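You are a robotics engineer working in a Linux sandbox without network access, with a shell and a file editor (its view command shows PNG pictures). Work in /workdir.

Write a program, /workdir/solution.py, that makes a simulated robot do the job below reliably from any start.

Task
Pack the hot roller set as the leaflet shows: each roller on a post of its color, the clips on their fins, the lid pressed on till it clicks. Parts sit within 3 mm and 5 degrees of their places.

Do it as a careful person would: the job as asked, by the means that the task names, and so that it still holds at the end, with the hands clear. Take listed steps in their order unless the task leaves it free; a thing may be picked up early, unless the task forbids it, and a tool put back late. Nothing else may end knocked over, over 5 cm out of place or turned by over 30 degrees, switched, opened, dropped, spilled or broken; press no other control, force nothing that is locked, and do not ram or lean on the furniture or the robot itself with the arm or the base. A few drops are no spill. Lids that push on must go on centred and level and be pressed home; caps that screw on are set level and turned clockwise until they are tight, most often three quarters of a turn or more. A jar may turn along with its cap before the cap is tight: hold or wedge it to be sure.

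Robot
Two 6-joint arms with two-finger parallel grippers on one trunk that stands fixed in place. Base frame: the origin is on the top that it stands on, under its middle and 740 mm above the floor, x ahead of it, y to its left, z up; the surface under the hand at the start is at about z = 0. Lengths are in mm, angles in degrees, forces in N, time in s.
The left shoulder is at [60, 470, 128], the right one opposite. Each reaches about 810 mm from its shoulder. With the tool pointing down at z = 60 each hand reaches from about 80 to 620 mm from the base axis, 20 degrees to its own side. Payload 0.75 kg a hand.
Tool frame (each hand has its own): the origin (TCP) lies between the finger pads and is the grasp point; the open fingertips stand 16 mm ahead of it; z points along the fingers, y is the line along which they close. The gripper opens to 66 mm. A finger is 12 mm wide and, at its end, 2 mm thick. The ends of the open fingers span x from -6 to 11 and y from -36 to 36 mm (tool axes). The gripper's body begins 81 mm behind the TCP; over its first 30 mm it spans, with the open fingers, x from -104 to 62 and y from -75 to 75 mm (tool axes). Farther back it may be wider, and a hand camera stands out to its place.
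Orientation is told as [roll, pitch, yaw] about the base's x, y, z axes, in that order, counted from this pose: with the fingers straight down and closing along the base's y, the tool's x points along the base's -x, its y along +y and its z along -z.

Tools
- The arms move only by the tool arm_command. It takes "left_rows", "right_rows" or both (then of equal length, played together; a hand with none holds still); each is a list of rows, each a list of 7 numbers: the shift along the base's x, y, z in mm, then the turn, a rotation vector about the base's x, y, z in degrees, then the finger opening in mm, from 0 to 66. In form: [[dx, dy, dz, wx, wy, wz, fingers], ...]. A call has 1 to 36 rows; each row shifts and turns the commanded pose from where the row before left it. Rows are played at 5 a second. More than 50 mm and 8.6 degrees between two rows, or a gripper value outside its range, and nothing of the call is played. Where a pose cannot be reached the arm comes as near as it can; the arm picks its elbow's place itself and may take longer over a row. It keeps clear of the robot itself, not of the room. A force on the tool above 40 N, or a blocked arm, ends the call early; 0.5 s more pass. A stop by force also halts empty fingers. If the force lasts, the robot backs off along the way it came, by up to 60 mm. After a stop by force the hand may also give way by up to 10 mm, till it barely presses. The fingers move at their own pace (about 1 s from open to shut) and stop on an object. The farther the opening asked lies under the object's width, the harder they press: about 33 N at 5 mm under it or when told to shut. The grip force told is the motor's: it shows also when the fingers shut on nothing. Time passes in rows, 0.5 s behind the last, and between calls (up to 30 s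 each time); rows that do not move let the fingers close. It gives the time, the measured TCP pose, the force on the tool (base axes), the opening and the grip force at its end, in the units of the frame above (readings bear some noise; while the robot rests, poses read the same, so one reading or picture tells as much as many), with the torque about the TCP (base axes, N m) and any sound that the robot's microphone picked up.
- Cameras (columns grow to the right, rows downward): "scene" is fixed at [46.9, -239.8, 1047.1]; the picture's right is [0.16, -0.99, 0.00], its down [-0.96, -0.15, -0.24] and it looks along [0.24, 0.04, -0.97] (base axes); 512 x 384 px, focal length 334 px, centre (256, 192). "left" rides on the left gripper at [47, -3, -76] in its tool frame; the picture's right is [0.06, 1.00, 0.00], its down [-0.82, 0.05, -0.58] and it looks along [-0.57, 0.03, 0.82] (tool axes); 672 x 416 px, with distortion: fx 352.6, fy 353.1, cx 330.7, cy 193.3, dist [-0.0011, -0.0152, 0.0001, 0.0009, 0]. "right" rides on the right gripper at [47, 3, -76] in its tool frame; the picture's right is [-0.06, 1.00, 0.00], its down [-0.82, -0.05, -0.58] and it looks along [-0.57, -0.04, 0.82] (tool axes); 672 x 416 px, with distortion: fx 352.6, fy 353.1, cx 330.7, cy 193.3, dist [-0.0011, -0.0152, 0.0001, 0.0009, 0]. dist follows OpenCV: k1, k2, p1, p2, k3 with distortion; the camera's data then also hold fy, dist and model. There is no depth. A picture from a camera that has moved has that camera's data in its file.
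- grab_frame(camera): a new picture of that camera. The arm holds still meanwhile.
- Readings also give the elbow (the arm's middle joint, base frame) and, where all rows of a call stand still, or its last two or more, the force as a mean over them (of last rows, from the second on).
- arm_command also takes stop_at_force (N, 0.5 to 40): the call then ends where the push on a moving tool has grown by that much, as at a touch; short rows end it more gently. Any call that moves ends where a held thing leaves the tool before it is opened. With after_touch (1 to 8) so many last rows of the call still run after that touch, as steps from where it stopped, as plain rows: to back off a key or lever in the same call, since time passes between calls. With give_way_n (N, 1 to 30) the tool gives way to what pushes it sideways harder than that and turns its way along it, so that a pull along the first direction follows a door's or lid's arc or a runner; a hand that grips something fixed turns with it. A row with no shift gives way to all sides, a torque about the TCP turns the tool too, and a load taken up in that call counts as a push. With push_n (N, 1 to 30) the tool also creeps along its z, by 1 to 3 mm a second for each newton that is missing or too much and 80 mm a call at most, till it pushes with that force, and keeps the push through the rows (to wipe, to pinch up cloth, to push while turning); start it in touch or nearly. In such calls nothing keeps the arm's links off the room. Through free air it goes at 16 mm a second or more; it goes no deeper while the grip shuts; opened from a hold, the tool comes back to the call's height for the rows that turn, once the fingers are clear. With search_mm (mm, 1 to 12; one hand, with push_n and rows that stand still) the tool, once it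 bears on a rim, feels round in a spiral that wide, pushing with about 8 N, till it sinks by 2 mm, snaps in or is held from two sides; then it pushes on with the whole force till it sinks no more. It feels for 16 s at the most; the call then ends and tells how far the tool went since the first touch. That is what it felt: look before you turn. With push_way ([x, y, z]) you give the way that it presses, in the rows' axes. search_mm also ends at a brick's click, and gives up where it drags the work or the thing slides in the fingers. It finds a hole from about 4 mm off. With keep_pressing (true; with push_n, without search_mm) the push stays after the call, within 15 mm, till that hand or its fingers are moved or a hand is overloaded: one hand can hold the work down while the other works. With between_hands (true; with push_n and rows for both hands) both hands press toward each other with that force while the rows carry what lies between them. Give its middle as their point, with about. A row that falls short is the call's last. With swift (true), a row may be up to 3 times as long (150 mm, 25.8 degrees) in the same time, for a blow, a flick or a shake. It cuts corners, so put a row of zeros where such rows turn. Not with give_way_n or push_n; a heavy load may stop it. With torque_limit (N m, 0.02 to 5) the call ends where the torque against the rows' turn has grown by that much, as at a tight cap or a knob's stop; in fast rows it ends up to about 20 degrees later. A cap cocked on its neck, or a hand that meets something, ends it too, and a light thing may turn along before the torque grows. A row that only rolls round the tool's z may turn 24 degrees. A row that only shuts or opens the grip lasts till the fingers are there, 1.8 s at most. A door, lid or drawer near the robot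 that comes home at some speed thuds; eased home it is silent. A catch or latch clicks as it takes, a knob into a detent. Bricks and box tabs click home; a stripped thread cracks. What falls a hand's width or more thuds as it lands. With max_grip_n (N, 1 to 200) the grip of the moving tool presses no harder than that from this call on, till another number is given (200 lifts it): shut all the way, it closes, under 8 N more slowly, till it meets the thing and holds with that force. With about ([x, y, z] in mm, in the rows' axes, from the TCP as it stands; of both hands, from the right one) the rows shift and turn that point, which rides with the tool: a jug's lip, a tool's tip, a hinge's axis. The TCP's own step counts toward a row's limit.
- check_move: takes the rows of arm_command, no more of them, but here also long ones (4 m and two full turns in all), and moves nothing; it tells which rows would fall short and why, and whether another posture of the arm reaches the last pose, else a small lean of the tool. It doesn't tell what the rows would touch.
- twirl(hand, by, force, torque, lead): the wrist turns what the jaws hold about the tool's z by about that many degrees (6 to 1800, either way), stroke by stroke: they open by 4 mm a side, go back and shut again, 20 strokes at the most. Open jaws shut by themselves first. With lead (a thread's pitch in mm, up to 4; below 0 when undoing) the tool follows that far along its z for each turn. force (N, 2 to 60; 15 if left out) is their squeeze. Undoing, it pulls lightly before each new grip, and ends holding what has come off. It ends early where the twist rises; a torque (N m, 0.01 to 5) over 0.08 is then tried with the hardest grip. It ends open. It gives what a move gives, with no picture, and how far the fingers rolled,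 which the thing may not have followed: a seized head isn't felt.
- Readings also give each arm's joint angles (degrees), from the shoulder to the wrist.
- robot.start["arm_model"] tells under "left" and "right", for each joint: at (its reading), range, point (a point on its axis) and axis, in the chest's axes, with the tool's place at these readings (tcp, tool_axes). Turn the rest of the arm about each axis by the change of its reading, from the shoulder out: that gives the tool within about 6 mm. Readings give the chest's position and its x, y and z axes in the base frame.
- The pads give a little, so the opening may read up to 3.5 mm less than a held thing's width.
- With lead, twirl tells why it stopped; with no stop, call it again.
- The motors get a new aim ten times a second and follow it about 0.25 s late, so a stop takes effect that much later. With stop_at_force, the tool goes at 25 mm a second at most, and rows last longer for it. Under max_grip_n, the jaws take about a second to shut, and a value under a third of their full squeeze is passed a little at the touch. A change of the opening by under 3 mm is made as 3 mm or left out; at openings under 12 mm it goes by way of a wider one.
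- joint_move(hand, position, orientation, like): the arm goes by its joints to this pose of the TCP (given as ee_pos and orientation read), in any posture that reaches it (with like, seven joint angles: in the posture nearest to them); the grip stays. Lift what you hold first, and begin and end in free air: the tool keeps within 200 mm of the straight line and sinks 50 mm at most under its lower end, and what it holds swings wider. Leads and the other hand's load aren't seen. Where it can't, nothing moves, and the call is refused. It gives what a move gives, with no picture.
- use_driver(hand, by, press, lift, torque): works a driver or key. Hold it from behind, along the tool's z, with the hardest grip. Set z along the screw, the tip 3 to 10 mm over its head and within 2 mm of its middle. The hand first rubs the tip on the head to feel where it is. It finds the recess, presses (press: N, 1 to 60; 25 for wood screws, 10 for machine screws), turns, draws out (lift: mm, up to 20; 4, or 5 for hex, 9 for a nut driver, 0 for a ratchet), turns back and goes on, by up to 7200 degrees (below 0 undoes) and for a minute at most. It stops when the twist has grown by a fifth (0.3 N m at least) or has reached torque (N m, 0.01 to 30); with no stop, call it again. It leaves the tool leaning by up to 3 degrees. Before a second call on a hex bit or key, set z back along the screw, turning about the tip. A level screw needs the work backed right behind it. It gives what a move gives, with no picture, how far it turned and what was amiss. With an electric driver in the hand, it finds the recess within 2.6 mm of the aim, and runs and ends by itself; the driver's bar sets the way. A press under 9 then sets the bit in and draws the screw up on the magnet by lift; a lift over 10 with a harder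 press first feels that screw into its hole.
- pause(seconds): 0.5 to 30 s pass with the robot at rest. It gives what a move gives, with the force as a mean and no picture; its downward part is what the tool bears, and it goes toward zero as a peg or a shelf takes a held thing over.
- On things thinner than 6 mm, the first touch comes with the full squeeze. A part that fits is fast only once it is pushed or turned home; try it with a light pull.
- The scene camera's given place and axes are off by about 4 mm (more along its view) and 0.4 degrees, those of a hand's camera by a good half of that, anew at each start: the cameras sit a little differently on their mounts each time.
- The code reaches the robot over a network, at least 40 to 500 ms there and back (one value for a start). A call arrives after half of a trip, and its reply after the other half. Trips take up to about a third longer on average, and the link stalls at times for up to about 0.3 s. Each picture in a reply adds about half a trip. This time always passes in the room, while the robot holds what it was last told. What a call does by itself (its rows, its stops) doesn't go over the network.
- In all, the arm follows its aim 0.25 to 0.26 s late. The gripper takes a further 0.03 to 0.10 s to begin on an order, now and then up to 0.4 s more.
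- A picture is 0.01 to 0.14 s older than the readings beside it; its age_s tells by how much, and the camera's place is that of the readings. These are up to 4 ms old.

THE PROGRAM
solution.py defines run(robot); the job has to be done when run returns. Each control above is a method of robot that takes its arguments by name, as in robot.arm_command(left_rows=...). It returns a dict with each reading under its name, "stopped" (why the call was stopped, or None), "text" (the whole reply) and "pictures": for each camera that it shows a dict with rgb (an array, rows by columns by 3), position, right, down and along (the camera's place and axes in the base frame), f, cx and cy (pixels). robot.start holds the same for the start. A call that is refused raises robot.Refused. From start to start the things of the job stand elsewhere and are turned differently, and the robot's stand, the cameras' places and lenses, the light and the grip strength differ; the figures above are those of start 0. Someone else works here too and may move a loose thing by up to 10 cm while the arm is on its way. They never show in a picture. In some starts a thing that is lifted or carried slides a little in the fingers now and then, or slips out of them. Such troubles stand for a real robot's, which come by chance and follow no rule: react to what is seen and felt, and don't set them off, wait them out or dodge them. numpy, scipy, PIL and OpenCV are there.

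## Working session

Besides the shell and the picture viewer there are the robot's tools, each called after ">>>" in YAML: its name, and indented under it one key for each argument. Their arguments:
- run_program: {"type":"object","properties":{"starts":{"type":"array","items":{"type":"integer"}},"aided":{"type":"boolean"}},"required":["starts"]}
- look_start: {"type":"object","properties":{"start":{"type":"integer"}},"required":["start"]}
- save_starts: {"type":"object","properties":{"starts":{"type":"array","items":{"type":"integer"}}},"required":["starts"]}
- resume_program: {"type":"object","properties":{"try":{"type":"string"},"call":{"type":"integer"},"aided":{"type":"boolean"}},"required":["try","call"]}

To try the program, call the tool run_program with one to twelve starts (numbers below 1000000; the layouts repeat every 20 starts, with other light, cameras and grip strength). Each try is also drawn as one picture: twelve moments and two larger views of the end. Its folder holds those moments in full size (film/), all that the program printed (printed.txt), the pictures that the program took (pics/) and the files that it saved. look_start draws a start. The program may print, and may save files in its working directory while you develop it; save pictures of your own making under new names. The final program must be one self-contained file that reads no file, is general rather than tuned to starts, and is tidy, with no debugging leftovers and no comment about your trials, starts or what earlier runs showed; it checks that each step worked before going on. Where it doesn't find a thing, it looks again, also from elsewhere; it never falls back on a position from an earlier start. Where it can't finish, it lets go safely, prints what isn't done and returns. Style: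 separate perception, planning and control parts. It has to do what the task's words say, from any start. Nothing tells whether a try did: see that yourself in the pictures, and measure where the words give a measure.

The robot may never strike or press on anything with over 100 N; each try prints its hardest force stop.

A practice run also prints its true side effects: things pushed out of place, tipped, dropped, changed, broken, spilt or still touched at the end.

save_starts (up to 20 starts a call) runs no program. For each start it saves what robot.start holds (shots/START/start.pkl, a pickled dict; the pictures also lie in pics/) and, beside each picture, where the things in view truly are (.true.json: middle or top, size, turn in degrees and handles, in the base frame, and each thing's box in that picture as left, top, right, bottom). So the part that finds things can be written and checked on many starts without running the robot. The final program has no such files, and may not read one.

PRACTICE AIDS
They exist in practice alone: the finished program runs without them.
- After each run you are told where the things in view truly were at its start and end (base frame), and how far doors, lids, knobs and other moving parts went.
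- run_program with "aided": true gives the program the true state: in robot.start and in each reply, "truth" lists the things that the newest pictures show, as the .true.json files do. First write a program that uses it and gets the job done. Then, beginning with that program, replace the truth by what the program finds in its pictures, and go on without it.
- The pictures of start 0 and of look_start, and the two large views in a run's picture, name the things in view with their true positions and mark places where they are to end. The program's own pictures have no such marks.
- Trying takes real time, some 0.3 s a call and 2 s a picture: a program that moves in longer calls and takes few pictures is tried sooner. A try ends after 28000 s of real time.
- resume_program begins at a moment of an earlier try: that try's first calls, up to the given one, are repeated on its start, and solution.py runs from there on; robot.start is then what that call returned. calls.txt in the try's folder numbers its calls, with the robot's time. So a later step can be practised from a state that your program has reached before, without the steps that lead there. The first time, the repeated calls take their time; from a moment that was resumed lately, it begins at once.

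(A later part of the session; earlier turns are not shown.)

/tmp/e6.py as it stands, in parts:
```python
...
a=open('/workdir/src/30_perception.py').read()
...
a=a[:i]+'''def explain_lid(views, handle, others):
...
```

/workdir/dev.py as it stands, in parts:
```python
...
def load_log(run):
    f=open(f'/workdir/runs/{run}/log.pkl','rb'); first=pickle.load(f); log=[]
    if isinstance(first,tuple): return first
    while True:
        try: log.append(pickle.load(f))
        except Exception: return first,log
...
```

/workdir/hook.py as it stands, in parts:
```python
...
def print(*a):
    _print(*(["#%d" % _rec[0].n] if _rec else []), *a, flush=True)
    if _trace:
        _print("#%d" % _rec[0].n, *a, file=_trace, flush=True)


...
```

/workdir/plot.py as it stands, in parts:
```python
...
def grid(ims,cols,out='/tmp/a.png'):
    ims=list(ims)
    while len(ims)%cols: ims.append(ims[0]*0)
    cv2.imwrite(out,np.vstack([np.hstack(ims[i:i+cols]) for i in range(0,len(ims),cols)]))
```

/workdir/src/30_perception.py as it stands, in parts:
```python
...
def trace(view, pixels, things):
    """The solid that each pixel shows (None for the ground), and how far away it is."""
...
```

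>>> run_program:
  starts: [220,221,222,223,224,225,226,227,228,229,230,231]

```text
start 220: the program ran to its end; ended at 851 s after 396 calls; force stops 0; side effects: none; picture: runs/021_start220/film.png
truly, at the start (base frame, mm): large hot roller middle [302.0, -202.0, 41.0], turned 36.0 degrees; large hot roller middle [386.0, -261.0, 41.0], turned -48.0 degrees; large hot roller middle [475.0, -216.0, 41.0], turned -175.0 degrees; medium hot roller middle [517.0, -307.0, 42.0], turned -155.0 degrees; medium hot roller middle [423.0, -199.0, 41.0], turned 117.0 degrees; medium hot roller middle [305.0, -374.0, 42.0], turned -90.0 degrees; small hot roller middle [166.0, -366.0, 11.0], turned 87.0 degrees; small hot roller middle [358.0, -181.0, 41.0], turned -162.0 degrees; small hot roller middle [354.0, -372.0, 42.0], turned -34.0 degrees; roller clip middle [215.0, -242.0, 28.0], turned -25.0 degrees; roller clip middle [285.0, -321.0, 29.0], turned 23.0 degrees; roller case lid middle [352.0, 191.0, 59.0], turned 179.0 degrees; hot roller case middle [358.0, -30.0, 52.0], turned -90.0 degrees; roller board middle [358.0, -30.0, 5.0], turned -90.0 degrees; hot roller leaflet middle [636.0, -59.0, 133.0], turned -89.0 degrees; blue guest towel middle [349.0, -552.0, 22.0], its own corners [[425.0, -649.0, 3.0], [329.0, -586.0, 3.0], [217.0, -589.0, 34.0], [402.0, -405.0, 13.0]], 30% lying open
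truly, at the end (base frame, mm): large hot roller middle [403.0, -43.0, 83.0], turned 46.0 degrees; large hot roller middle [402.0, -1.0, 83.0], turned 174.0 degrees; medium hot roller middle [352.0, -43.0, 83.0], turned 130.0 degrees; medium hot roller middle [352.0, -2.0, 83.0], turned -46.0 degrees; small hot roller middle [308.0, -44.0, 83.0], turned 177.0 degrees; small hot roller middle [308.0, -2.0, 83.0], turned -170.0 degrees; roller clip middle [407.0, -98.0, 70.0], turned -90.0 degrees; roller clip middle [358.0, -98.0, 70.0], turned -90.0 degrees; roller clip middle [309.0, -99.0, 70.0], turned -90.0 degrees; roller case lid middle [358.0, -30.0, 94.0], turned 90.0 degrees; blue guest towel middle [349.0, -552.0, 22.0], its own corners [[425.0, -649.0, 3.0], [329.0, -586.0, 3.0], [217.0, -589.0, 34.0], [402.0, -404.0, 13.0]], 30% lying open; lavender guest soap middle [417.0, 430.0, 19.0], turned -86.0 degrees; bamboo drain grid middle [450.0, 528.0, 19.0], turned -2.0 degrees; lavender guest soap middle [483.0, 430.0, 19.0], turned -93.0 degrees; soap board middle [563.0, 480.0, 4.0], turned -90.0 degrees; china soap dish middle [575.0, 480.0, 18.0], turned -90.0 degrees
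#70 teal roller 2: the teal roller is no longer where it was
#396 The set is packed and shut.
#396 t 850.5 cpu 225

start 221: the program ran to its end; ended at 625 s after 373 calls; force stops 0; side effects: none; picture: runs/021_start221/film.png
truly, at the start (base frame, mm): large hot roller middle [460.0, -163.0, 41.0], turned -84.0 degrees; large hot roller middle [372.0, -293.0, 41.0], turned 81.0 degrees; large hot roller middle [315.0, -281.0, 41.0], turned -102.0 degrees; medium hot roller middle [425.0, -324.0, 42.0], turned -142.0 degrees; medium hot roller middle [287.0, -331.0, 42.0], turned 176.0 degrees; medium hot roller middle [492.0, -230.0, 41.0], turned -109.0 degrees; small hot roller middle [411.0, -374.0, 42.0], turned 155.0 degrees; small hot roller middle [218.0, -324.0, 42.0], turned 91.0 degrees; small hot roller middle [383.0, -183.0, 41.0], turned -58.0 degrees; roller clip middle [226.0, 83.0, 28.0], turned -7.0 degrees; roller clip middle [200.0, -184.0, 28.0], turned 113.0 degrees; roller clip middle [495.0, -300.0, 28.0], turned -155.0 degrees; roller case lid middle [375.0, 229.0, 59.0], turned 18.0 degrees; hot roller case middle [358.0, -30.0, 52.0], turned -90.0 degrees; roller board middle [358.0, -30.0, 5.0], turned -90.0 degrees; hot roller leaflet middle [643.0, -20.0, 133.0], turned -91.0 degrees
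truly, at the end (base frame, mm): large hot roller middle [402.0, 40.0, 83.0], turned -51.0 degrees; large hot roller middle [402.0, -43.0, 83.0], turned 111.0 degrees; large hot roller middle [402.0, -2.0, 83.0], turned -86.0 degrees; medium hot roller middle [352.0, -44.0, 83.0], turned -81.0 degrees; medium hot roller middle [352.0, -2.0, 83.0], turned -157.0 degrees; medium hot roller middle [352.0, 40.0, 83.0], turned -64.0 degrees; small hot roller middle [308.0, -2.0, 83.0], turned -173.0 degrees; small hot roller middle [308.0, -44.0, 83.0], turned 90.0 degrees; small hot roller middle [308.0, 40.0, 83.0], turned -44.0 degrees; roller clip middle [309.0, -100.0, 70.0], turned -90.0 degrees; roller clip middle [358.0, -98.0, 70.0], turned 90.0 degrees; roller clip middle [406.0, -99.0, 70.0], turned -90.0 degrees; roller case lid middle [358.0, -30.0, 94.0], turned -90.0 degrees; blue guest towel middle [348.0, -552.0, 22.0], its own corners [[424.0, -650.0, 3.0], [329.0, -587.0, 3.0], [217.0, -589.0, 35.0], [401.0, -404.0, 13.0]], 30% lying open; lavender guest soap middle [417.0, 430.0, 19.0], turned -86.0 degrees; bamboo drain grid middle [450.0, 528.0, 19.0], turned -2.0 degrees
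#373 The set is packed and shut.
#373 t 624.8 cpu 67

start 222: the program ran to its end; ended at 877 s after 474 calls; force stops 0; side effects: none; picture: runs/021_start222/film.png
truly, at the start (base frame, mm): large hot roller middle [374.0, -213.0, 41.0], turned 2.0 degrees; large hot roller middle [422.0, -157.0, 41.0], turned -12.0 degrees; large hot roller middle [318.0, -259.0, 42.0], turned 155.0 degrees; medium hot roller middle [449.0, -272.0, 42.0], turned -166.0 degrees; medium hot roller middle [408.0, -100.0, 41.0], turned -20.0 degrees; medium hot roller middle [476.0, -159.0, 41.0], turned -42.0 degrees; small hot roller middle [374.0, -273.0, 42.0], turned 57.0 degrees; small hot roller middle [502.0, -240.0, 41.0], turned -18.0 degrees; small hot roller middle [313.0, -208.0, 41.0], turned 20.0 degrees; roller clip middle [295.0, -105.0, 28.0], turned -126.0 degrees; roller clip middle [135.0, -123.0, 19.0], turned 174.0 degrees; roller clip middle [253.0, -223.0, 28.0], turned -84.0 degrees; roller case lid middle [338.0, 348.0, 59.0], turned -94.0 degrees; hot roller case middle [358.0, 70.0, 52.0], turned -90.0 degrees; roller board middle [358.0, 70.0, 5.0], turned -90.0 degrees; blue guest towel middle [348.0, -452.0, 22.0], its own corners [[424.0, -550.0, 3.0], [329.0, -487.0, 3.0], [217.0, -489.0, 34.0], [401.0, -304.0, 13.0]], 30% lying open
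truly, at the end (base frame, mm): large hot roller middle [401.0, 141.0, 83.0], turned 95.0 degrees; large hot roller middle [402.0, 99.0, 83.0], turned 28.0 degrees; large hot roller middle [402.0, 57.0, 83.0], turned -60.0 degrees; medium hot roller middle [352.0, 141.0, 83.0], turned -63.0 degrees; medium hot roller middle [352.0, 99.0, 83.0], turned -11.0 degrees; medium hot roller middle [352.0, 57.0, 83.0], turned -20.0 degrees; small hot roller middle [308.0, 56.0, 83.0], turned 92.0 degrees; small hot roller middle [308.0, 98.0, 83.0], turned 15.0 degrees; small hot roller middle [308.0, 141.0, 83.0], turned 103.0 degrees; roller clip middle [312.0, 2.0, 70.0], turned -90.0 degrees; roller clip middle [357.0, 1.0, 70.0], turned 90.0 degrees; roller clip middle [407.0, 2.0, 70.0], turned 90.0 degrees; roller case lid middle [358.0, 71.0, 94.0], turned -89.0 degrees; blue guest towel middle [348.0, -452.0, 22.0], its own corners [[424.0, -550.0, 3.0], [329.0, -487.0, 3.0], [216.0, -489.0, 34.0], [401.0, -304.0, 13.0]], 30% lying open; bamboo towel tray middle [628.0, -430.0, 14.0], turned -90.0 degrees
#133 teal roller 3: the teal roller is no longer where it was
#474 The set is packed and shut.
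#474 t 876.5 cpu 165

start 223: the program ran to its end; ended at 612 s after 349 calls; force stops 0; side effects: none; picture: runs/021_start223/film.png
truly, at the start (base frame, mm): large hot roller middle [322.0, -327.0, 41.0], turned -137.0 degrees; large hot roller middle [396.0, -368.0, 42.0], turned 16.0 degrees; large hot roller middle [411.0, -309.0, 41.0], turned 58.0 degrees; medium hot roller middle [444.0, -237.0, 41.0], turned 0.0 degrees; medium hot roller middle [453.0, -364.0, 42.0], turned 117.0 degrees; medium hot roller middle [513.0, -321.0, 41.0], turned 126.0 degrees; small hot roller middle [497.0, -152.0, 41.0], turned 174.0 degrees; small hot roller middle [309.0, -234.0, 41.0], turned -20.0 degrees; small hot roller middle [331.0, -195.0, 41.0], turned -90.0 degrees; roller clip middle [208.0, -201.0, 28.0], turned 17.0 degrees; roller clip middle [254.0, -223.0, 28.0], turned -7.0 degrees; roller clip middle [384.0, -243.0, 28.0], turned -134.0 degrees; roller case lid middle [363.0, 268.0, 59.0], turned 23.0 degrees; hot roller case middle [358.0, -30.0, 52.0], turned -90.0 degrees; roller board middle [358.0, -30.0, 5.0], turned -90.0 degrees; hot roller leaflet middle [645.0, -31.0, 133.0], turned -89.0 degrees
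truly, at the end (base frame, mm): large hot roller middle [402.0, 40.0, 83.0], turned -119.0 degrees; large hot roller middle [402.0, -2.0, 83.0], turned 60.0 degrees; large hot roller middle [402.0, -44.0, 83.0], turned 96.0 degrees; medium hot roller middle [352.0, -44.0, 83.0], turned 26.0 degrees; medium hot roller middle [351.0, -2.0, 83.0], turned 158.0 degrees; medium hot roller middle [352.0, 40.0, 83.0], turned 171.0 degrees; small hot roller middle [308.0, 39.0, 83.0], turned -168.0 degrees; small hot roller middle [308.0, -2.0, 83.0], turned -20.0 degrees; small hot roller middle [308.0, -44.0, 83.0], turned -97.0 degrees; roller clip middle [405.0, -100.0, 70.0], turned -90.0 degrees; roller clip middle [309.0, -100.0, 70.0], turned -90.0 degrees; roller case lid middle [358.0, -30.0, 94.0], turned -90.0 degrees; blue guest towel middle [349.0, -552.0, 22.0], its own corners [[425.0, -649.0, 3.0], [329.0, -586.0, 3.0], [217.0, -589.0, 35.0], [402.0, -404.0, 13.0]], 30% lying open; lavender guest soap middle [417.0, 430.0, 19.0], turned -86.0 degrees; bamboo drain grid middle [450.0, 528.0, 19.0], turned -2.0 degrees; lavender guest soap middle [483.0, 430.0, 19.0], turned -93.0 degrees
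#349 The set is packed and shut.
#349 t 612.0 cpu 59

start 224: the simulator could not run this start; take another

start 225: the program ran to its end; ended at 722 s after 395 calls; force stops 0; side effects: none; picture: runs/021_start225/film.png
truly, at the start (base frame, mm): large hot roller middle [464.0, -113.0, 41.0], turned -42.0 degrees; large hot roller middle [373.0, -252.0, 42.0], turned -91.0 degrees; large hot roller middle [393.0, -164.0, 42.0], turned -94.0 degrees; medium hot roller middle [496.0, -252.0, 42.0], turned 64.0 degrees; medium hot roller middle [424.0, -243.0, 42.0], turned 179.0 degrees; medium hot roller middle [405.0, -331.0, 42.0], turned 86.0 degrees; small hot roller middle [361.0, -325.0, 42.0], turned 44.0 degrees; small hot roller middle [470.0, -198.0, 42.0], turned 168.0 degrees; small hot roller middle [314.0, -206.0, 42.0], turned 139.0 degrees; roller clip middle [112.0, -164.0, 19.0], turned 66.0 degrees; roller clip middle [231.0, -195.0, 29.0], turned 37.0 degrees; roller clip middle [290.0, -319.0, 29.0], turned -107.0 degrees; roller case lid middle [352.0, 303.0, 59.0], turned -128.0 degrees; hot roller case middle [358.0, 20.0, 53.0], turned -90.0 degrees; roller board middle [358.0, 20.0, 5.0], turned -90.0 degrees; hot roller leaflet middle [641.0, 9.0, 133.0], turned -89.0 degrees
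truly, at the end (base frame, mm): large hot roller middle [402.0, 48.0, 83.0], turned -45.0 degrees; large hot roller middle [402.0, 90.0, 83.0], turned -33.0 degrees; large hot roller middle [402.0, 7.0, 83.0], turned -81.0 degrees; medium hot roller middle [352.0, 6.0, 83.0], turned 92.0 degrees; medium hot roller middle [352.0, 48.0, 83.0], turned -153.0 degrees; medium hot roller middle [352.0, 91.0, 83.0], turned 175.0 degrees; small hot roller middle [308.0, 6.0, 83.0], turned 90.0 degrees; small hot roller middle [308.0, 90.0, 83.0], turned -161.0 degrees; small hot roller middle [308.0, 48.0, 83.0], turned 154.0 degrees; roller clip middle [407.0, -48.0, 70.0], turned -90.0 degrees; roller clip middle [311.0, -48.0, 70.0], turned -90.0 degrees; roller clip middle [358.0, -49.0, 70.0], turned -90.0 degrees; roller case lid middle [358.0, 21.0, 94.0], turned 90.0 degrees; blue guest towel middle [349.0, -502.0, 22.0], its own corners [[425.0, -599.0, 3.0], [329.0, -536.0, 3.0], [217.0, -539.0, 35.0], [402.0, -354.0, 13.0]], 30% lying open; lavender guest soap middle [417.0, 480.0, 19.0], turned -86.0 degrees; bamboo drain grid middle [450.0, 578.0, 19.0], turned -2.0 degrees
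#395 The set is packed and shut.
#395 t 721.4 cpu 91

start 226: the program ran to its end; ended at 763 s after 405 calls; force stops 0; side effects: none; picture: runs/021_start226/film.png
truly, at the start (base frame, mm): large hot roller middle [348.0, -173.0, 41.0], turned -169.0 degrees; large hot roller middle [396.0, -332.0, 42.0], turned -110.0 degrees; large hot roller middle [315.0, -284.0, 42.0], turned -48.0 degrees; medium hot roller middle [456.0, -146.0, 41.0], turned -104.0 degrees; medium hot roller middle [392.0, -230.0, 42.0], turned -57.0 degrees; medium hot roller middle [303.0, -366.0, 42.0], turned -70.0 degrees; small hot roller middle [257.0, -359.0, 42.0], turned 89.0 degrees; small hot roller middle [482.0, -307.0, 42.0], turned 23.0 degrees; small hot roller middle [310.0, -227.0, 42.0], turned -22.0 degrees; roller clip middle [231.0, -210.0, 29.0], turned -90.0 degrees; roller clip middle [168.0, -263.0, 19.0], turned -55.0 degrees; roller clip middle [219.0, -371.0, 29.0], turned -176.0 degrees; roller case lid middle [356.0, 253.0, 59.0], turned -5.0 degrees; hot roller case middle [358.0, -30.0, 53.0], turned -90.0 degrees; roller board middle [358.0, -30.0, 5.0], turned -90.0 degrees; hot roller leaflet middle [631.0, -2.0, 133.0], turned -90.0 degrees
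truly, at the end (base frame, mm): large hot roller middle [402.0, 40.0, 83.0], turned -119.0 degrees; large hot roller middle [402.0, -43.0, 83.0], turned -82.0 degrees; large hot roller middle [402.0, -2.0, 83.0], turned -18.0 degrees; medium hot roller middle [352.0, -2.0, 83.0], turned -27.0 degrees; medium hot roller middle [352.0, 40.0, 83.0], turned -34.0 degrees; medium hot roller middle [352.0, -44.0, 83.0], turned -13.0 degrees; small hot roller middle [309.0, -44.0, 83.0], turned 106.0 degrees; small hot roller middle [309.0, 40.0, 83.0], turned 66.0 degrees; small hot roller middle [308.0, -2.0, 83.0], turned -25.0 degrees; roller clip middle [406.0, -99.0, 70.0], turned -90.0 degrees; roller clip middle [358.0, -99.0, 70.0], turned -90.0 degrees; roller clip middle [310.0, -99.0, 70.0], turned 90.0 degrees; roller case lid middle [358.0, -30.0, 94.0], turned -90.0 degrees; blue guest towel middle [348.0, -551.0, 22.0], its own corners [[424.0, -650.0, 3.0], [329.0, -587.0, 3.0], [217.0, -589.0, 35.0], [401.0, -402.0, 12.0]], 31% lying open; lavender guest soap middle [417.0, 430.0, 19.0], turned -86.0 degrees; bamboo drain grid middle [450.0, 528.0, 19.0], turned -2.0 degrees
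#72 teal roller 1: the teal roller does not go home
#91 teal roller 1: the teal roller is no longer where it was
#405 The set is packed and shut.
#405 t 762.4 cpu 101

start 227: the program ran to its end; ended at 645 s after 354 calls; force stops 0; side effects: none; picture: runs/021_start227/film.png
truly, at the start (base frame, mm): large hot roller middle [412.0, -198.0, 41.0], turned -42.0 degrees; large hot roller middle [366.0, -360.0, 42.0], turned 26.0 degrees; large hot roller middle [372.0, -292.0, 41.0], turned 43.0 degrees; medium hot roller middle [467.0, -282.0, 41.0], turned 106.0 degrees; medium hot roller middle [430.0, -355.0, 42.0], turned 139.0 degrees; medium hot roller middle [223.0, -369.0, 42.0], turned -175.0 degrees; small hot roller middle [488.0, -154.0, 41.0], turned 137.0 degrees; small hot roller middle [258.0, -326.0, 41.0], turned -47.0 degrees; small hot roller middle [314.0, -301.0, 41.0], turned 97.0 degrees; roller clip middle [256.0, -181.0, 28.0], turned -170.0 degrees; roller clip middle [215.0, -235.0, 28.0], turned -28.0 degrees; roller clip middle [347.0, -203.0, 28.0], turned -54.0 degrees; roller case lid middle [368.0, 234.0, 59.0], turned 50.0 degrees; hot roller case middle [358.0, -30.0, 52.0], turned -90.0 degrees; roller board middle [358.0, -30.0, 5.0], turned -90.0 degrees; hot roller leaflet middle [647.0, -24.0, 133.0], turned -91.0 degrees
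truly, at the end (base frame, mm): large hot roller middle [401.0, 40.0, 83.0], turned -9.0 degrees; large hot roller middle [402.0, -1.0, 83.0], turned 61.0 degrees; large hot roller middle [401.0, -43.0, 83.0], turned 72.0 degrees; medium hot roller middle [352.0, 40.0, 83.0], turned 146.0 degrees; medium hot roller middle [351.0, -2.0, 83.0], turned -174.0 degrees; medium hot roller middle [352.0, -43.0, 83.0], turned 93.0 degrees; small hot roller middle [308.0, 40.0, 83.0], turned 168.0 degrees; small hot roller middle [308.0, -2.0, 83.0], turned -36.0 degrees; small hot roller middle [308.0, -44.0, 83.0], turned 109.0 degrees; roller clip middle [309.0, -99.0, 70.0], turned 90.0 degrees; roller clip middle [405.0, -99.0, 70.0], turned -91.0 degrees; roller clip middle [357.0, -99.0, 70.0], turned -90.0 degrees; roller case lid middle [358.0, -30.0, 94.0], turned -90.0 degrees; blue guest towel middle [349.0, -551.0, 22.0], its own corners [[425.0, -649.0, 3.0], [329.0, -586.0, 3.0], [217.0, -589.0, 35.0], [401.0, -403.0, 13.0]], 31% lying open; lavender guest soap middle [417.0, 430.0, 19.0], turned -86.0 degrees; bamboo drain grid middle [450.0, 528.0, 19.0], turned -2.0 degrees
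#354 The set is packed and shut.
#354 t 644.7 cpu 67

start 228: the program ran to its end; ended at 858 s after 503 calls; force stops 0; side effects: none; picture: runs/021_start228/film.png
truly, at the start (base frame, mm): large hot roller middle [493.0, 8.0, 41.0], turned -1.0 degrees; large hot roller middle [368.0, -213.0, 42.0], turned -98.0 degrees; large hot roller middle [367.0, -67.0, 41.0], turned -27.0 degrees; medium hot roller middle [463.0, -109.0, 41.0], turned -90.0 degrees; medium hot roller middle [363.0, -123.0, 41.0], turned 138.0 degrees; medium hot roller middle [308.0, -119.0, 41.0], turned -19.0 degrees; small hot roller middle [479.0, -167.0, 42.0], turned 109.0 degrees; small hot roller middle [487.0, -113.0, 42.0], turned -133.0 degrees; small hot roller middle [433.0, -206.0, 42.0], turned -29.0 degrees; roller clip middle [111.0, -36.0, 19.0], turned 114.0 degrees; roller clip middle [236.0, -36.0, 28.0], turned 45.0 degrees; roller case lid middle [323.0, 415.0, 59.0], turned -78.0 degrees; hot roller case middle [358.0, 120.0, 52.0], turned -90.0 degrees; roller board middle [358.0, 120.0, 5.0], turned -90.0 degrees; hot roller leaflet middle [638.0, 66.0, 133.0], turned -88.0 degrees; blue guest towel middle [348.0, -402.0, 22.0], its own corners [[425.0, -499.0, 3.0], [329.0, -436.0, 3.0], [217.0, -439.0, 35.0], [402.0, -255.0, 12.0]], 30% lying open
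truly, at the end (base frame, mm): large hot roller middle [402.0, 106.0, 83.0], turned -54.0 degrees; large hot roller middle [402.0, 148.0, 83.0], turned -88.0 degrees; large hot roller middle [402.0, 190.0, 83.0], turned -8.0 degrees; medium hot roller middle [352.0, 106.0, 83.0], turned -6.0 degrees; medium hot roller middle [353.0, 148.0, 83.0], turned 155.0 degrees; medium hot roller middle [352.0, 190.0, 83.0], turned -7.0 degrees; small hot roller middle [308.0, 190.0, 83.0], turned -174.0 degrees; small hot roller middle [308.0, 105.0, 83.0], turned -118.0 degrees; small hot roller middle [308.0, 148.0, 83.0], turned 60.0 degrees; roller clip middle [408.0, 51.0, 70.0], turned -90.0 degrees; roller clip middle [359.0, 51.0, 70.0], turned 90.0 degrees; roller clip middle [311.0, 51.0, 70.0], turned 90.0 degrees; roller case lid middle [359.0, 120.0, 94.0], turned -90.0 degrees; blue guest towel middle [348.0, -402.0, 22.0], its own corners [[425.0, -499.0, 3.0], [329.0, -436.0, 3.0], [216.0, -439.0, 34.0], [402.0, -253.0, 13.0]], 30% lying open; lavender guest soap middle [417.0, 580.0, 19.0], turned -86.0 degrees; lavender guest soap middle [483.0, 580.0, 19.0], turned -93.0 degrees
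#503 The set is packed and shut.
#503 t 857.7 cpu 116

start 229: the program ran to its end; ended at 634 s after 404 calls; force stops 0; side effects: none; picture: runs/021_start229/film.png
truly, at the start (base frame, mm): large hot roller middle [300.0, -418.0, 42.0], turned 110.0 degrees; large hot roller middle [364.0, -371.0, 41.0], turned 10.0 degrees; large hot roller middle [366.0, -244.0, 41.0], turned -112.0 degrees; medium hot roller middle [377.0, -309.0, 41.0], turned 56.0 degrees; medium hot roller middle [464.0, -242.0, 41.0], turned -81.0 degrees; medium hot roller middle [465.0, -417.0, 42.0], turned -163.0 degrees; small hot roller middle [421.0, -248.0, 41.0], turned 164.0 degrees; small hot roller middle [216.0, -419.0, 42.0], turned 40.0 degrees; small hot roller middle [368.0, -422.0, 42.0], turned 2.0 degrees; roller clip middle [253.0, -245.0, 28.0], turned -78.0 degrees; roller clip middle [201.0, -237.0, 28.0], turned -15.0 degrees; roller clip middle [515.0, -357.0, 28.0], turned 67.0 degrees; roller case lid middle [381.0, 209.0, 59.0], turned -81.0 degrees; bamboo drain grid middle [450.0, 478.0, 19.0], turned -2.0 degrees; lavender guest soap middle [417.0, 380.0, 19.0], turned -86.0 degrees; lavender guest soap middle [483.0, 380.0, 19.0], turned -93.0 degrees
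truly, at the end (base frame, mm): large hot roller middle [403.0, -12.0, 83.0], turned 154.0 degrees; large hot roller middle [404.0, -95.0, 83.0], turned 65.0 degrees; large hot roller middle [404.0, -53.0, 83.0], turned -87.0 degrees; medium hot roller middle [354.0, -12.0, 83.0], turned 93.0 degrees; medium hot roller middle [354.0, -96.0, 83.0], turned -20.0 degrees; medium hot roller middle [354.0, -54.0, 83.0], turned -119.0 degrees; small hot roller middle [310.0, -12.0, 83.0], turned -175.0 degrees; small hot roller middle [310.0, -96.0, 83.0], turned 9.0 degrees; small hot roller middle [310.0, -54.0, 83.0], turned 45.0 degrees; roller clip middle [408.0, -150.0, 70.0], turned -90.0 degrees; roller clip middle [360.0, -151.0, 70.0], turned -90.0 degrees; roller clip middle [312.0, -151.0, 70.0], turned 90.0 degrees; roller case lid middle [360.0, -82.0, 94.0], turned -89.0 degrees; blue guest towel middle [349.0, -601.0, 22.0], its own corners [[425.0, -699.0, 3.0], [329.0, -636.0, 3.0], [217.0, -639.0, 35.0], [401.0, -452.0, 12.0]], 31% lying open; lavender guest soap middle [417.0, 380.0, 19.0], turned -86.0 degrees; bamboo drain grid middle [450.0, 478.0, 19.0], turned -2.0 degrees
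#404 The set is packed and shut.
#404 t 634.2 cpu 61

start 230: the program ran to its end; ended at 697 s after 388 calls; force stops 0; side effects: none; picture: runs/021_start230/film.png
truly, at the start (base frame, mm): large hot roller middle [483.0, -195.0, 41.0], turned 80.0 degrees; large hot roller middle [510.0, -292.0, 41.0], turned -89.0 degrees; large hot roller middle [324.0, -197.0, 41.0], turned 16.0 degrees; medium hot roller middle [298.0, -118.0, 41.0], turned 102.0 degrees; medium hot roller middle [396.0, -274.0, 41.0], turned 169.0 degrees; medium hot roller middle [262.0, -323.0, 42.0], turned 154.0 degrees; small hot roller middle [351.0, -253.0, 41.0], turned -138.0 degrees; small hot roller middle [408.0, -198.0, 41.0], turned -90.0 degrees; small hot roller middle [398.0, -332.0, 42.0], turned 79.0 degrees; roller clip middle [258.0, -221.0, 28.0], turned -31.0 degrees; roller clip middle [214.0, -316.0, 29.0], turned 167.0 degrees; roller case lid middle [398.0, 260.0, 59.0], turned -87.0 degrees; hot roller case middle [358.0, 20.0, 52.0], turned -90.0 degrees; roller board middle [358.0, 20.0, 5.0], turned -90.0 degrees; hot roller leaflet middle [637.0, 5.0, 133.0], turned -90.0 degrees; blue guest towel middle [349.0, -502.0, 22.0], its own corners [[425.0, -599.0, 3.0], [329.0, -536.0, 3.0], [217.0, -539.0, 34.0], [402.0, -354.0, 13.0]], 30% lying open
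truly, at the end (base frame, mm): large hot roller middle [402.0, 48.0, 83.0], turned 100.0 degrees; large hot roller middle [402.0, 7.0, 83.0], turned -49.0 degrees; medium hot roller middle [352.0, 6.0, 83.0], turned 170.0 degrees; small hot roller middle [308.0, 6.0, 83.0], turned 129.0 degrees; roller clip middle [407.0, -48.0, 70.0], turned -90.0 degrees; roller clip middle [357.0, -49.0, 70.0], turned -90.0 degrees; roller clip middle [311.0, -48.0, 70.0], turned 90.0 degrees; roller case lid middle [358.0, 21.0, 94.0], turned -90.0 degrees; blue guest towel middle [349.0, -502.0, 22.0], its own corners [[425.0, -599.0, 3.0], [329.0, -536.0, 3.0], [217.0, -539.0, 35.0], [402.0, -354.0, 13.0]], 30% lying open; lavender guest soap middle [417.0, 480.0, 19.0], turned -86.0 degrees; lavender guest soap middle [483.0, 480.0, 19.0], turned -93.0 degrees; bamboo drain grid middle [450.0, 578.0, 19.0], turned -2.0 degrees; soap board middle [563.0, 530.0, 4.0], turned -90.0 degrees; china soap dish middle [575.0, 530.0, 18.0], turned -90.0 degrees; bamboo towel tray middle [628.0, -480.0, 14.0], turned -90.0 degrees; china soap dish cover middle [688.0, 530.0, 47.0], turned -90.0 degrees
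#362 lid: the lid is no longer where it was
#388 The set is packed and shut.
#388 t 697.3 cpu 89

start 231: the program ran to its end; ended at 769 s after 418 calls; force stops 0; side effects: none; picture: runs/021_start231/film.png
truly, at the start (base frame, mm): large hot roller middle [488.0, -107.0, 41.0], turned 97.0 degrees; large hot roller middle [413.0, -244.0, 42.0], turned 49.0 degrees; large hot roller middle [300.0, -157.0, 41.0], turned -53.0 degrees; medium hot roller middle [448.0, -186.0, 42.0], turned -61.0 degrees; medium hot roller middle [371.0, -67.0, 41.0], turned 173.0 degrees; medium hot roller middle [229.0, -269.0, 42.0], turned 163.0 degrees; small hot roller middle [321.0, -265.0, 42.0], turned 121.0 degrees; small hot roller middle [315.0, -72.0, 41.0], turned -169.0 degrees; small hot roller middle [466.0, -238.0, 42.0], turned -74.0 degrees; roller clip middle [199.0, -158.0, 28.0], turned -155.0 degrees; roller clip middle [238.0, -121.0, 28.0], turned -75.0 degrees; roller clip middle [253.0, -223.0, 29.0], turned -84.0 degrees; roller case lid middle [375.0, 358.0, 59.0], turned 99.0 degrees; hot roller case middle [358.0, 70.0, 52.0], turned -90.0 degrees; roller board middle [358.0, 70.0, 5.0], turned -90.0 degrees; hot roller leaflet middle [644.0, 102.0, 133.0], turned -89.0 degrees
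truly, at the end (base frame, mm): large hot roller middle [402.0, 57.0, 83.0], turned 116.0 degrees; large hot roller middle [402.0, 99.0, 83.0], turned 91.0 degrees; large hot roller middle [402.0, 141.0, 83.0], turned -2.0 degrees; medium hot roller middle [352.0, 57.0, 83.0], turned -37.0 degrees; medium hot roller middle [352.0, 141.0, 83.0], turned -163.0 degrees; medium hot roller middle [352.0, 99.0, 83.0], turned -178.0 degrees; small hot roller middle [308.0, 56.0, 83.0], turned 135.0 degrees; small hot roller middle [308.0, 141.0, 83.0], turned -151.0 degrees; small hot roller middle [308.0, 98.0, 83.0], turned -44.0 degrees; roller clip middle [407.0, 2.0, 70.0], turned -90.0 degrees; roller clip middle [312.0, 2.0, 70.0], turned -89.0 degrees; roller clip middle [358.0, 2.0, 70.0], turned 90.0 degrees; roller case lid middle [358.0, 71.0, 94.0], turned 90.0 degrees; blue guest towel middle [348.0, -452.0, 22.0], its own corners [[425.0, -549.0, 3.0], [329.0, -486.0, 3.0], [216.0, -489.0, 34.0], [402.0, -303.0, 13.0]], 31% lying open; lavender guest soap middle [417.0, 530.0, 19.0], turned -86.0 degrees; lavender guest soap middle [483.0, 530.0, 19.0], turned -93.0 degrees
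#418 The set is packed and shut.
#418 t 769.0 cpu 111
```

```bash
cd /workdir; ls runs/021_start230 runs/021_start230/film; python3 -c "
from PIL import Image
print(Image.open('runs/021_start230/film.png').size)"
```

```text
runs/021_start230:
calls.txt
film
film.png
log.pkl
meta.pkl
pics
printed.txt
solution.py
trace.txt

runs/021_start230/film:
00_0s.png
01_24s.png
02_66s.png
03_93s.png
04_121s.png
05_175s.png
06_218s.png
07_308s.png
08_382s.png
09_474s.png
10_650s.png
11_697s.png
(1280, 1000)
```

View /workdir/runs/021_start230/film.png

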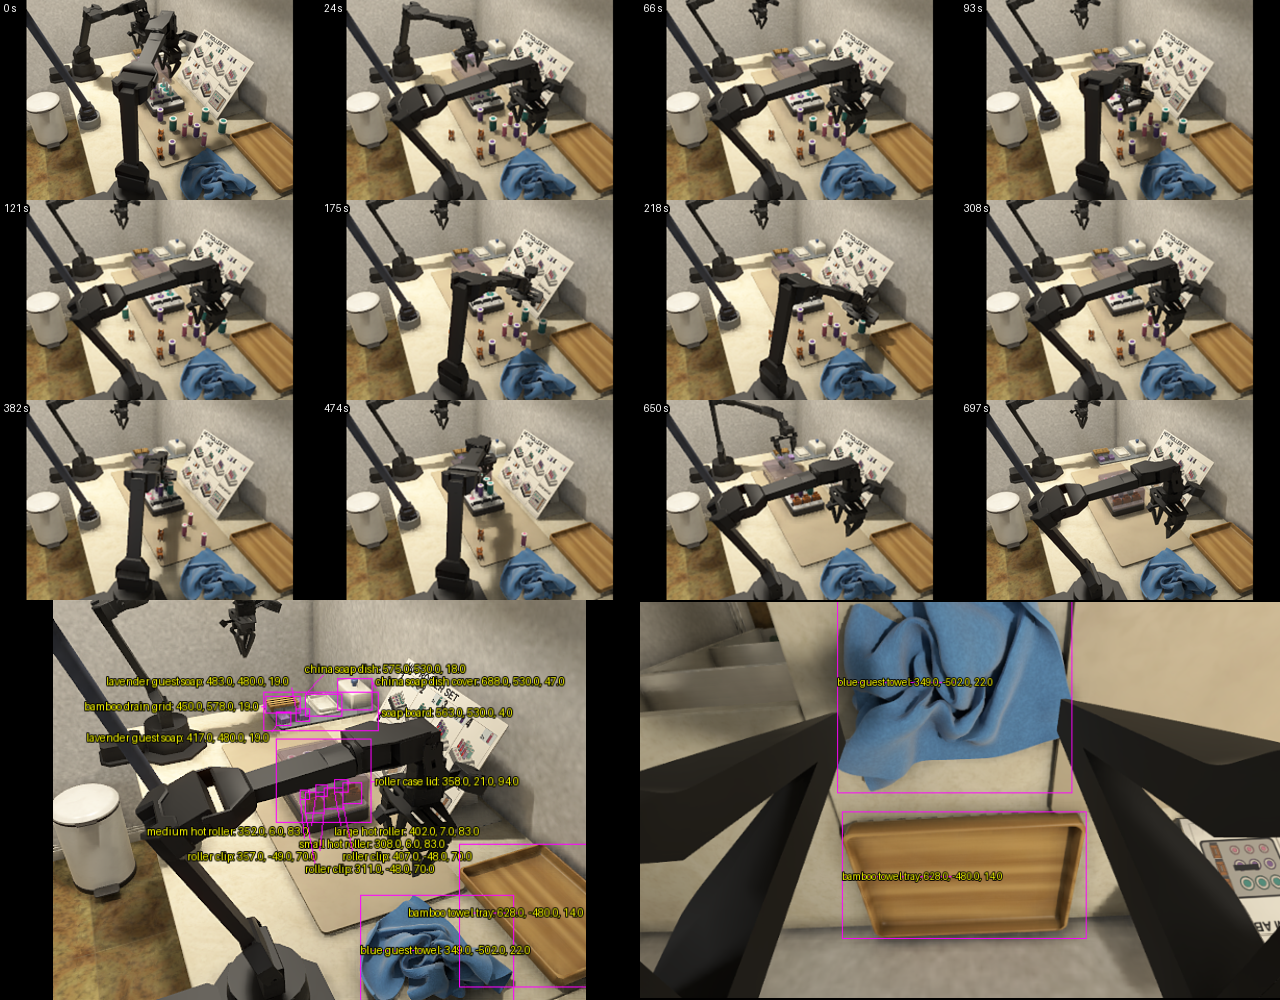

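```bash
cd /workdir && cat > /tmp/t3.py <<'EOF'
exec(open('/workdir/light.py').read())
import re
ims=[]
for run in sys.argv[1:]:
    tr=open(f'/workdir/runs/{run}/trace.txt').read()
    k=int(re.findall(r'\d+-(\d+) check\(\[12\]',tr)[-1])
    st,log=load_log(run); n,a,r=log[k-1]
    im=cv2.imdecode(r['pictures'][a['camera']]['rgb'],1)[::-1,::-1,::-1].copy()
    cv2.putText(im,run,(5,18),0,.55,(0,255,0),2); ims.append(im)
    print(run,k,[ (i+1,e[2].get('heard')) for i,e in enumerate(log) if i>k and e[2].get('heard')])
grid(ims,2)
EOF
python3 /tmp/t3.py 021_start220 021_start223 021_start230 021_start226; awk -F'[- ]' '{k=$1; sub("#","",k); if (k+0>=40 && k+0<=125) print}' runs/021_start226/trace.txt | cut -c1-200 | grep -v update
```

```text
021_start220 370 [(392, 'snap')]
021_start223 324 [(345, 'snap')]
021_start230 357 [(384, 'snap')]
021_start226 381 [(401, 'snap')]
40-40 choose(teal roller 1) <r4 teal[348,-174,42]t0 lean 35>35 w35 SLOT>
40-45 inspect(<r4 teal[348,-174,42]t0 lean 35>35 w35 SLOT> teal roller 1) <r4 teal[347,-176,41]t0 lean 35>35 w35 SLOT>
45-51 pick(<r4 teal[347,-177,41]t1 lean 35>35 w35 SLOT>) 
54-72 seat(right teal roller 1 [403,38,51]) !the teal roller does not go home
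51-72 insert(right teal roller 1 [403,38,51]) !the teal roller does not go home
#72 teal roller 1: the teal roller does not go home
73-82 set_down(right [228,100,10]) 
88-88 choose(teal roller 1) <l3 teal[317,-85,83]t0 lean 35>35 w35 SLOT>
88-91 inspect(<l3 teal[317,-85,83]t0 lean 35>35 w35 SLOT> teal roller 1) !the teal roller is no longer where it was
#91 teal roller 1: the teal roller is no longer where it was
91-91 choose(teal roller 1) <l2 teal[227,100,41]t0L lean 25>25 w35 SLOT>
91-95 inspect(<l2 teal[228,97,42]t0L lean 26>25 w35 SLOT> teal roller 1) <l2 teal[228,97,42]t0L lean 25>25 w35 SLOT>
95-101 pick(<l2 teal[228,98,42]t1L lean 25>25 w35 SLOT>) 
104-110 seat(left teal roller 1 [403,38,51]) 
112-114 check([teal roller 1] left) 
101-114 insert(left teal roller 1 [403,38,51]) 
114-114 choose(teal roller 2) <r3 teal[316,-293,42]t0 lean 30>30 w35 SLOT>
114-119 inspect(<r3 teal[316,-293,42]t0 lean 30>30 w35 SLOT> teal roller 2) <r3 teal[313,-287,41]t1 lean 30>30 w35 SLOT>
119-125 pick(<r3 teal[313,-287,41]t1 lean 30>30 w35 SLOT>) 
125-139 insert(right teal roller 2 [403,-4,51]) 
```

View /tmp/a.png

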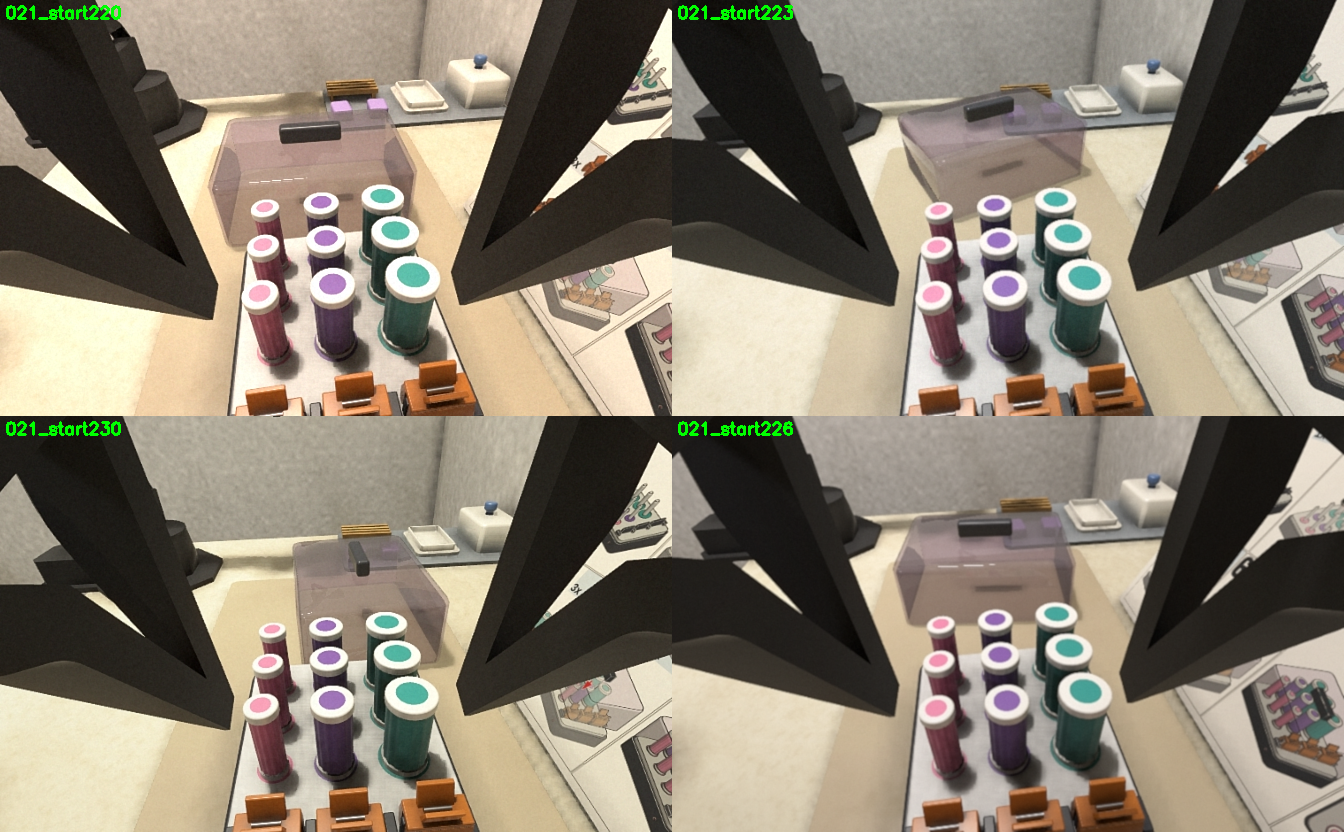

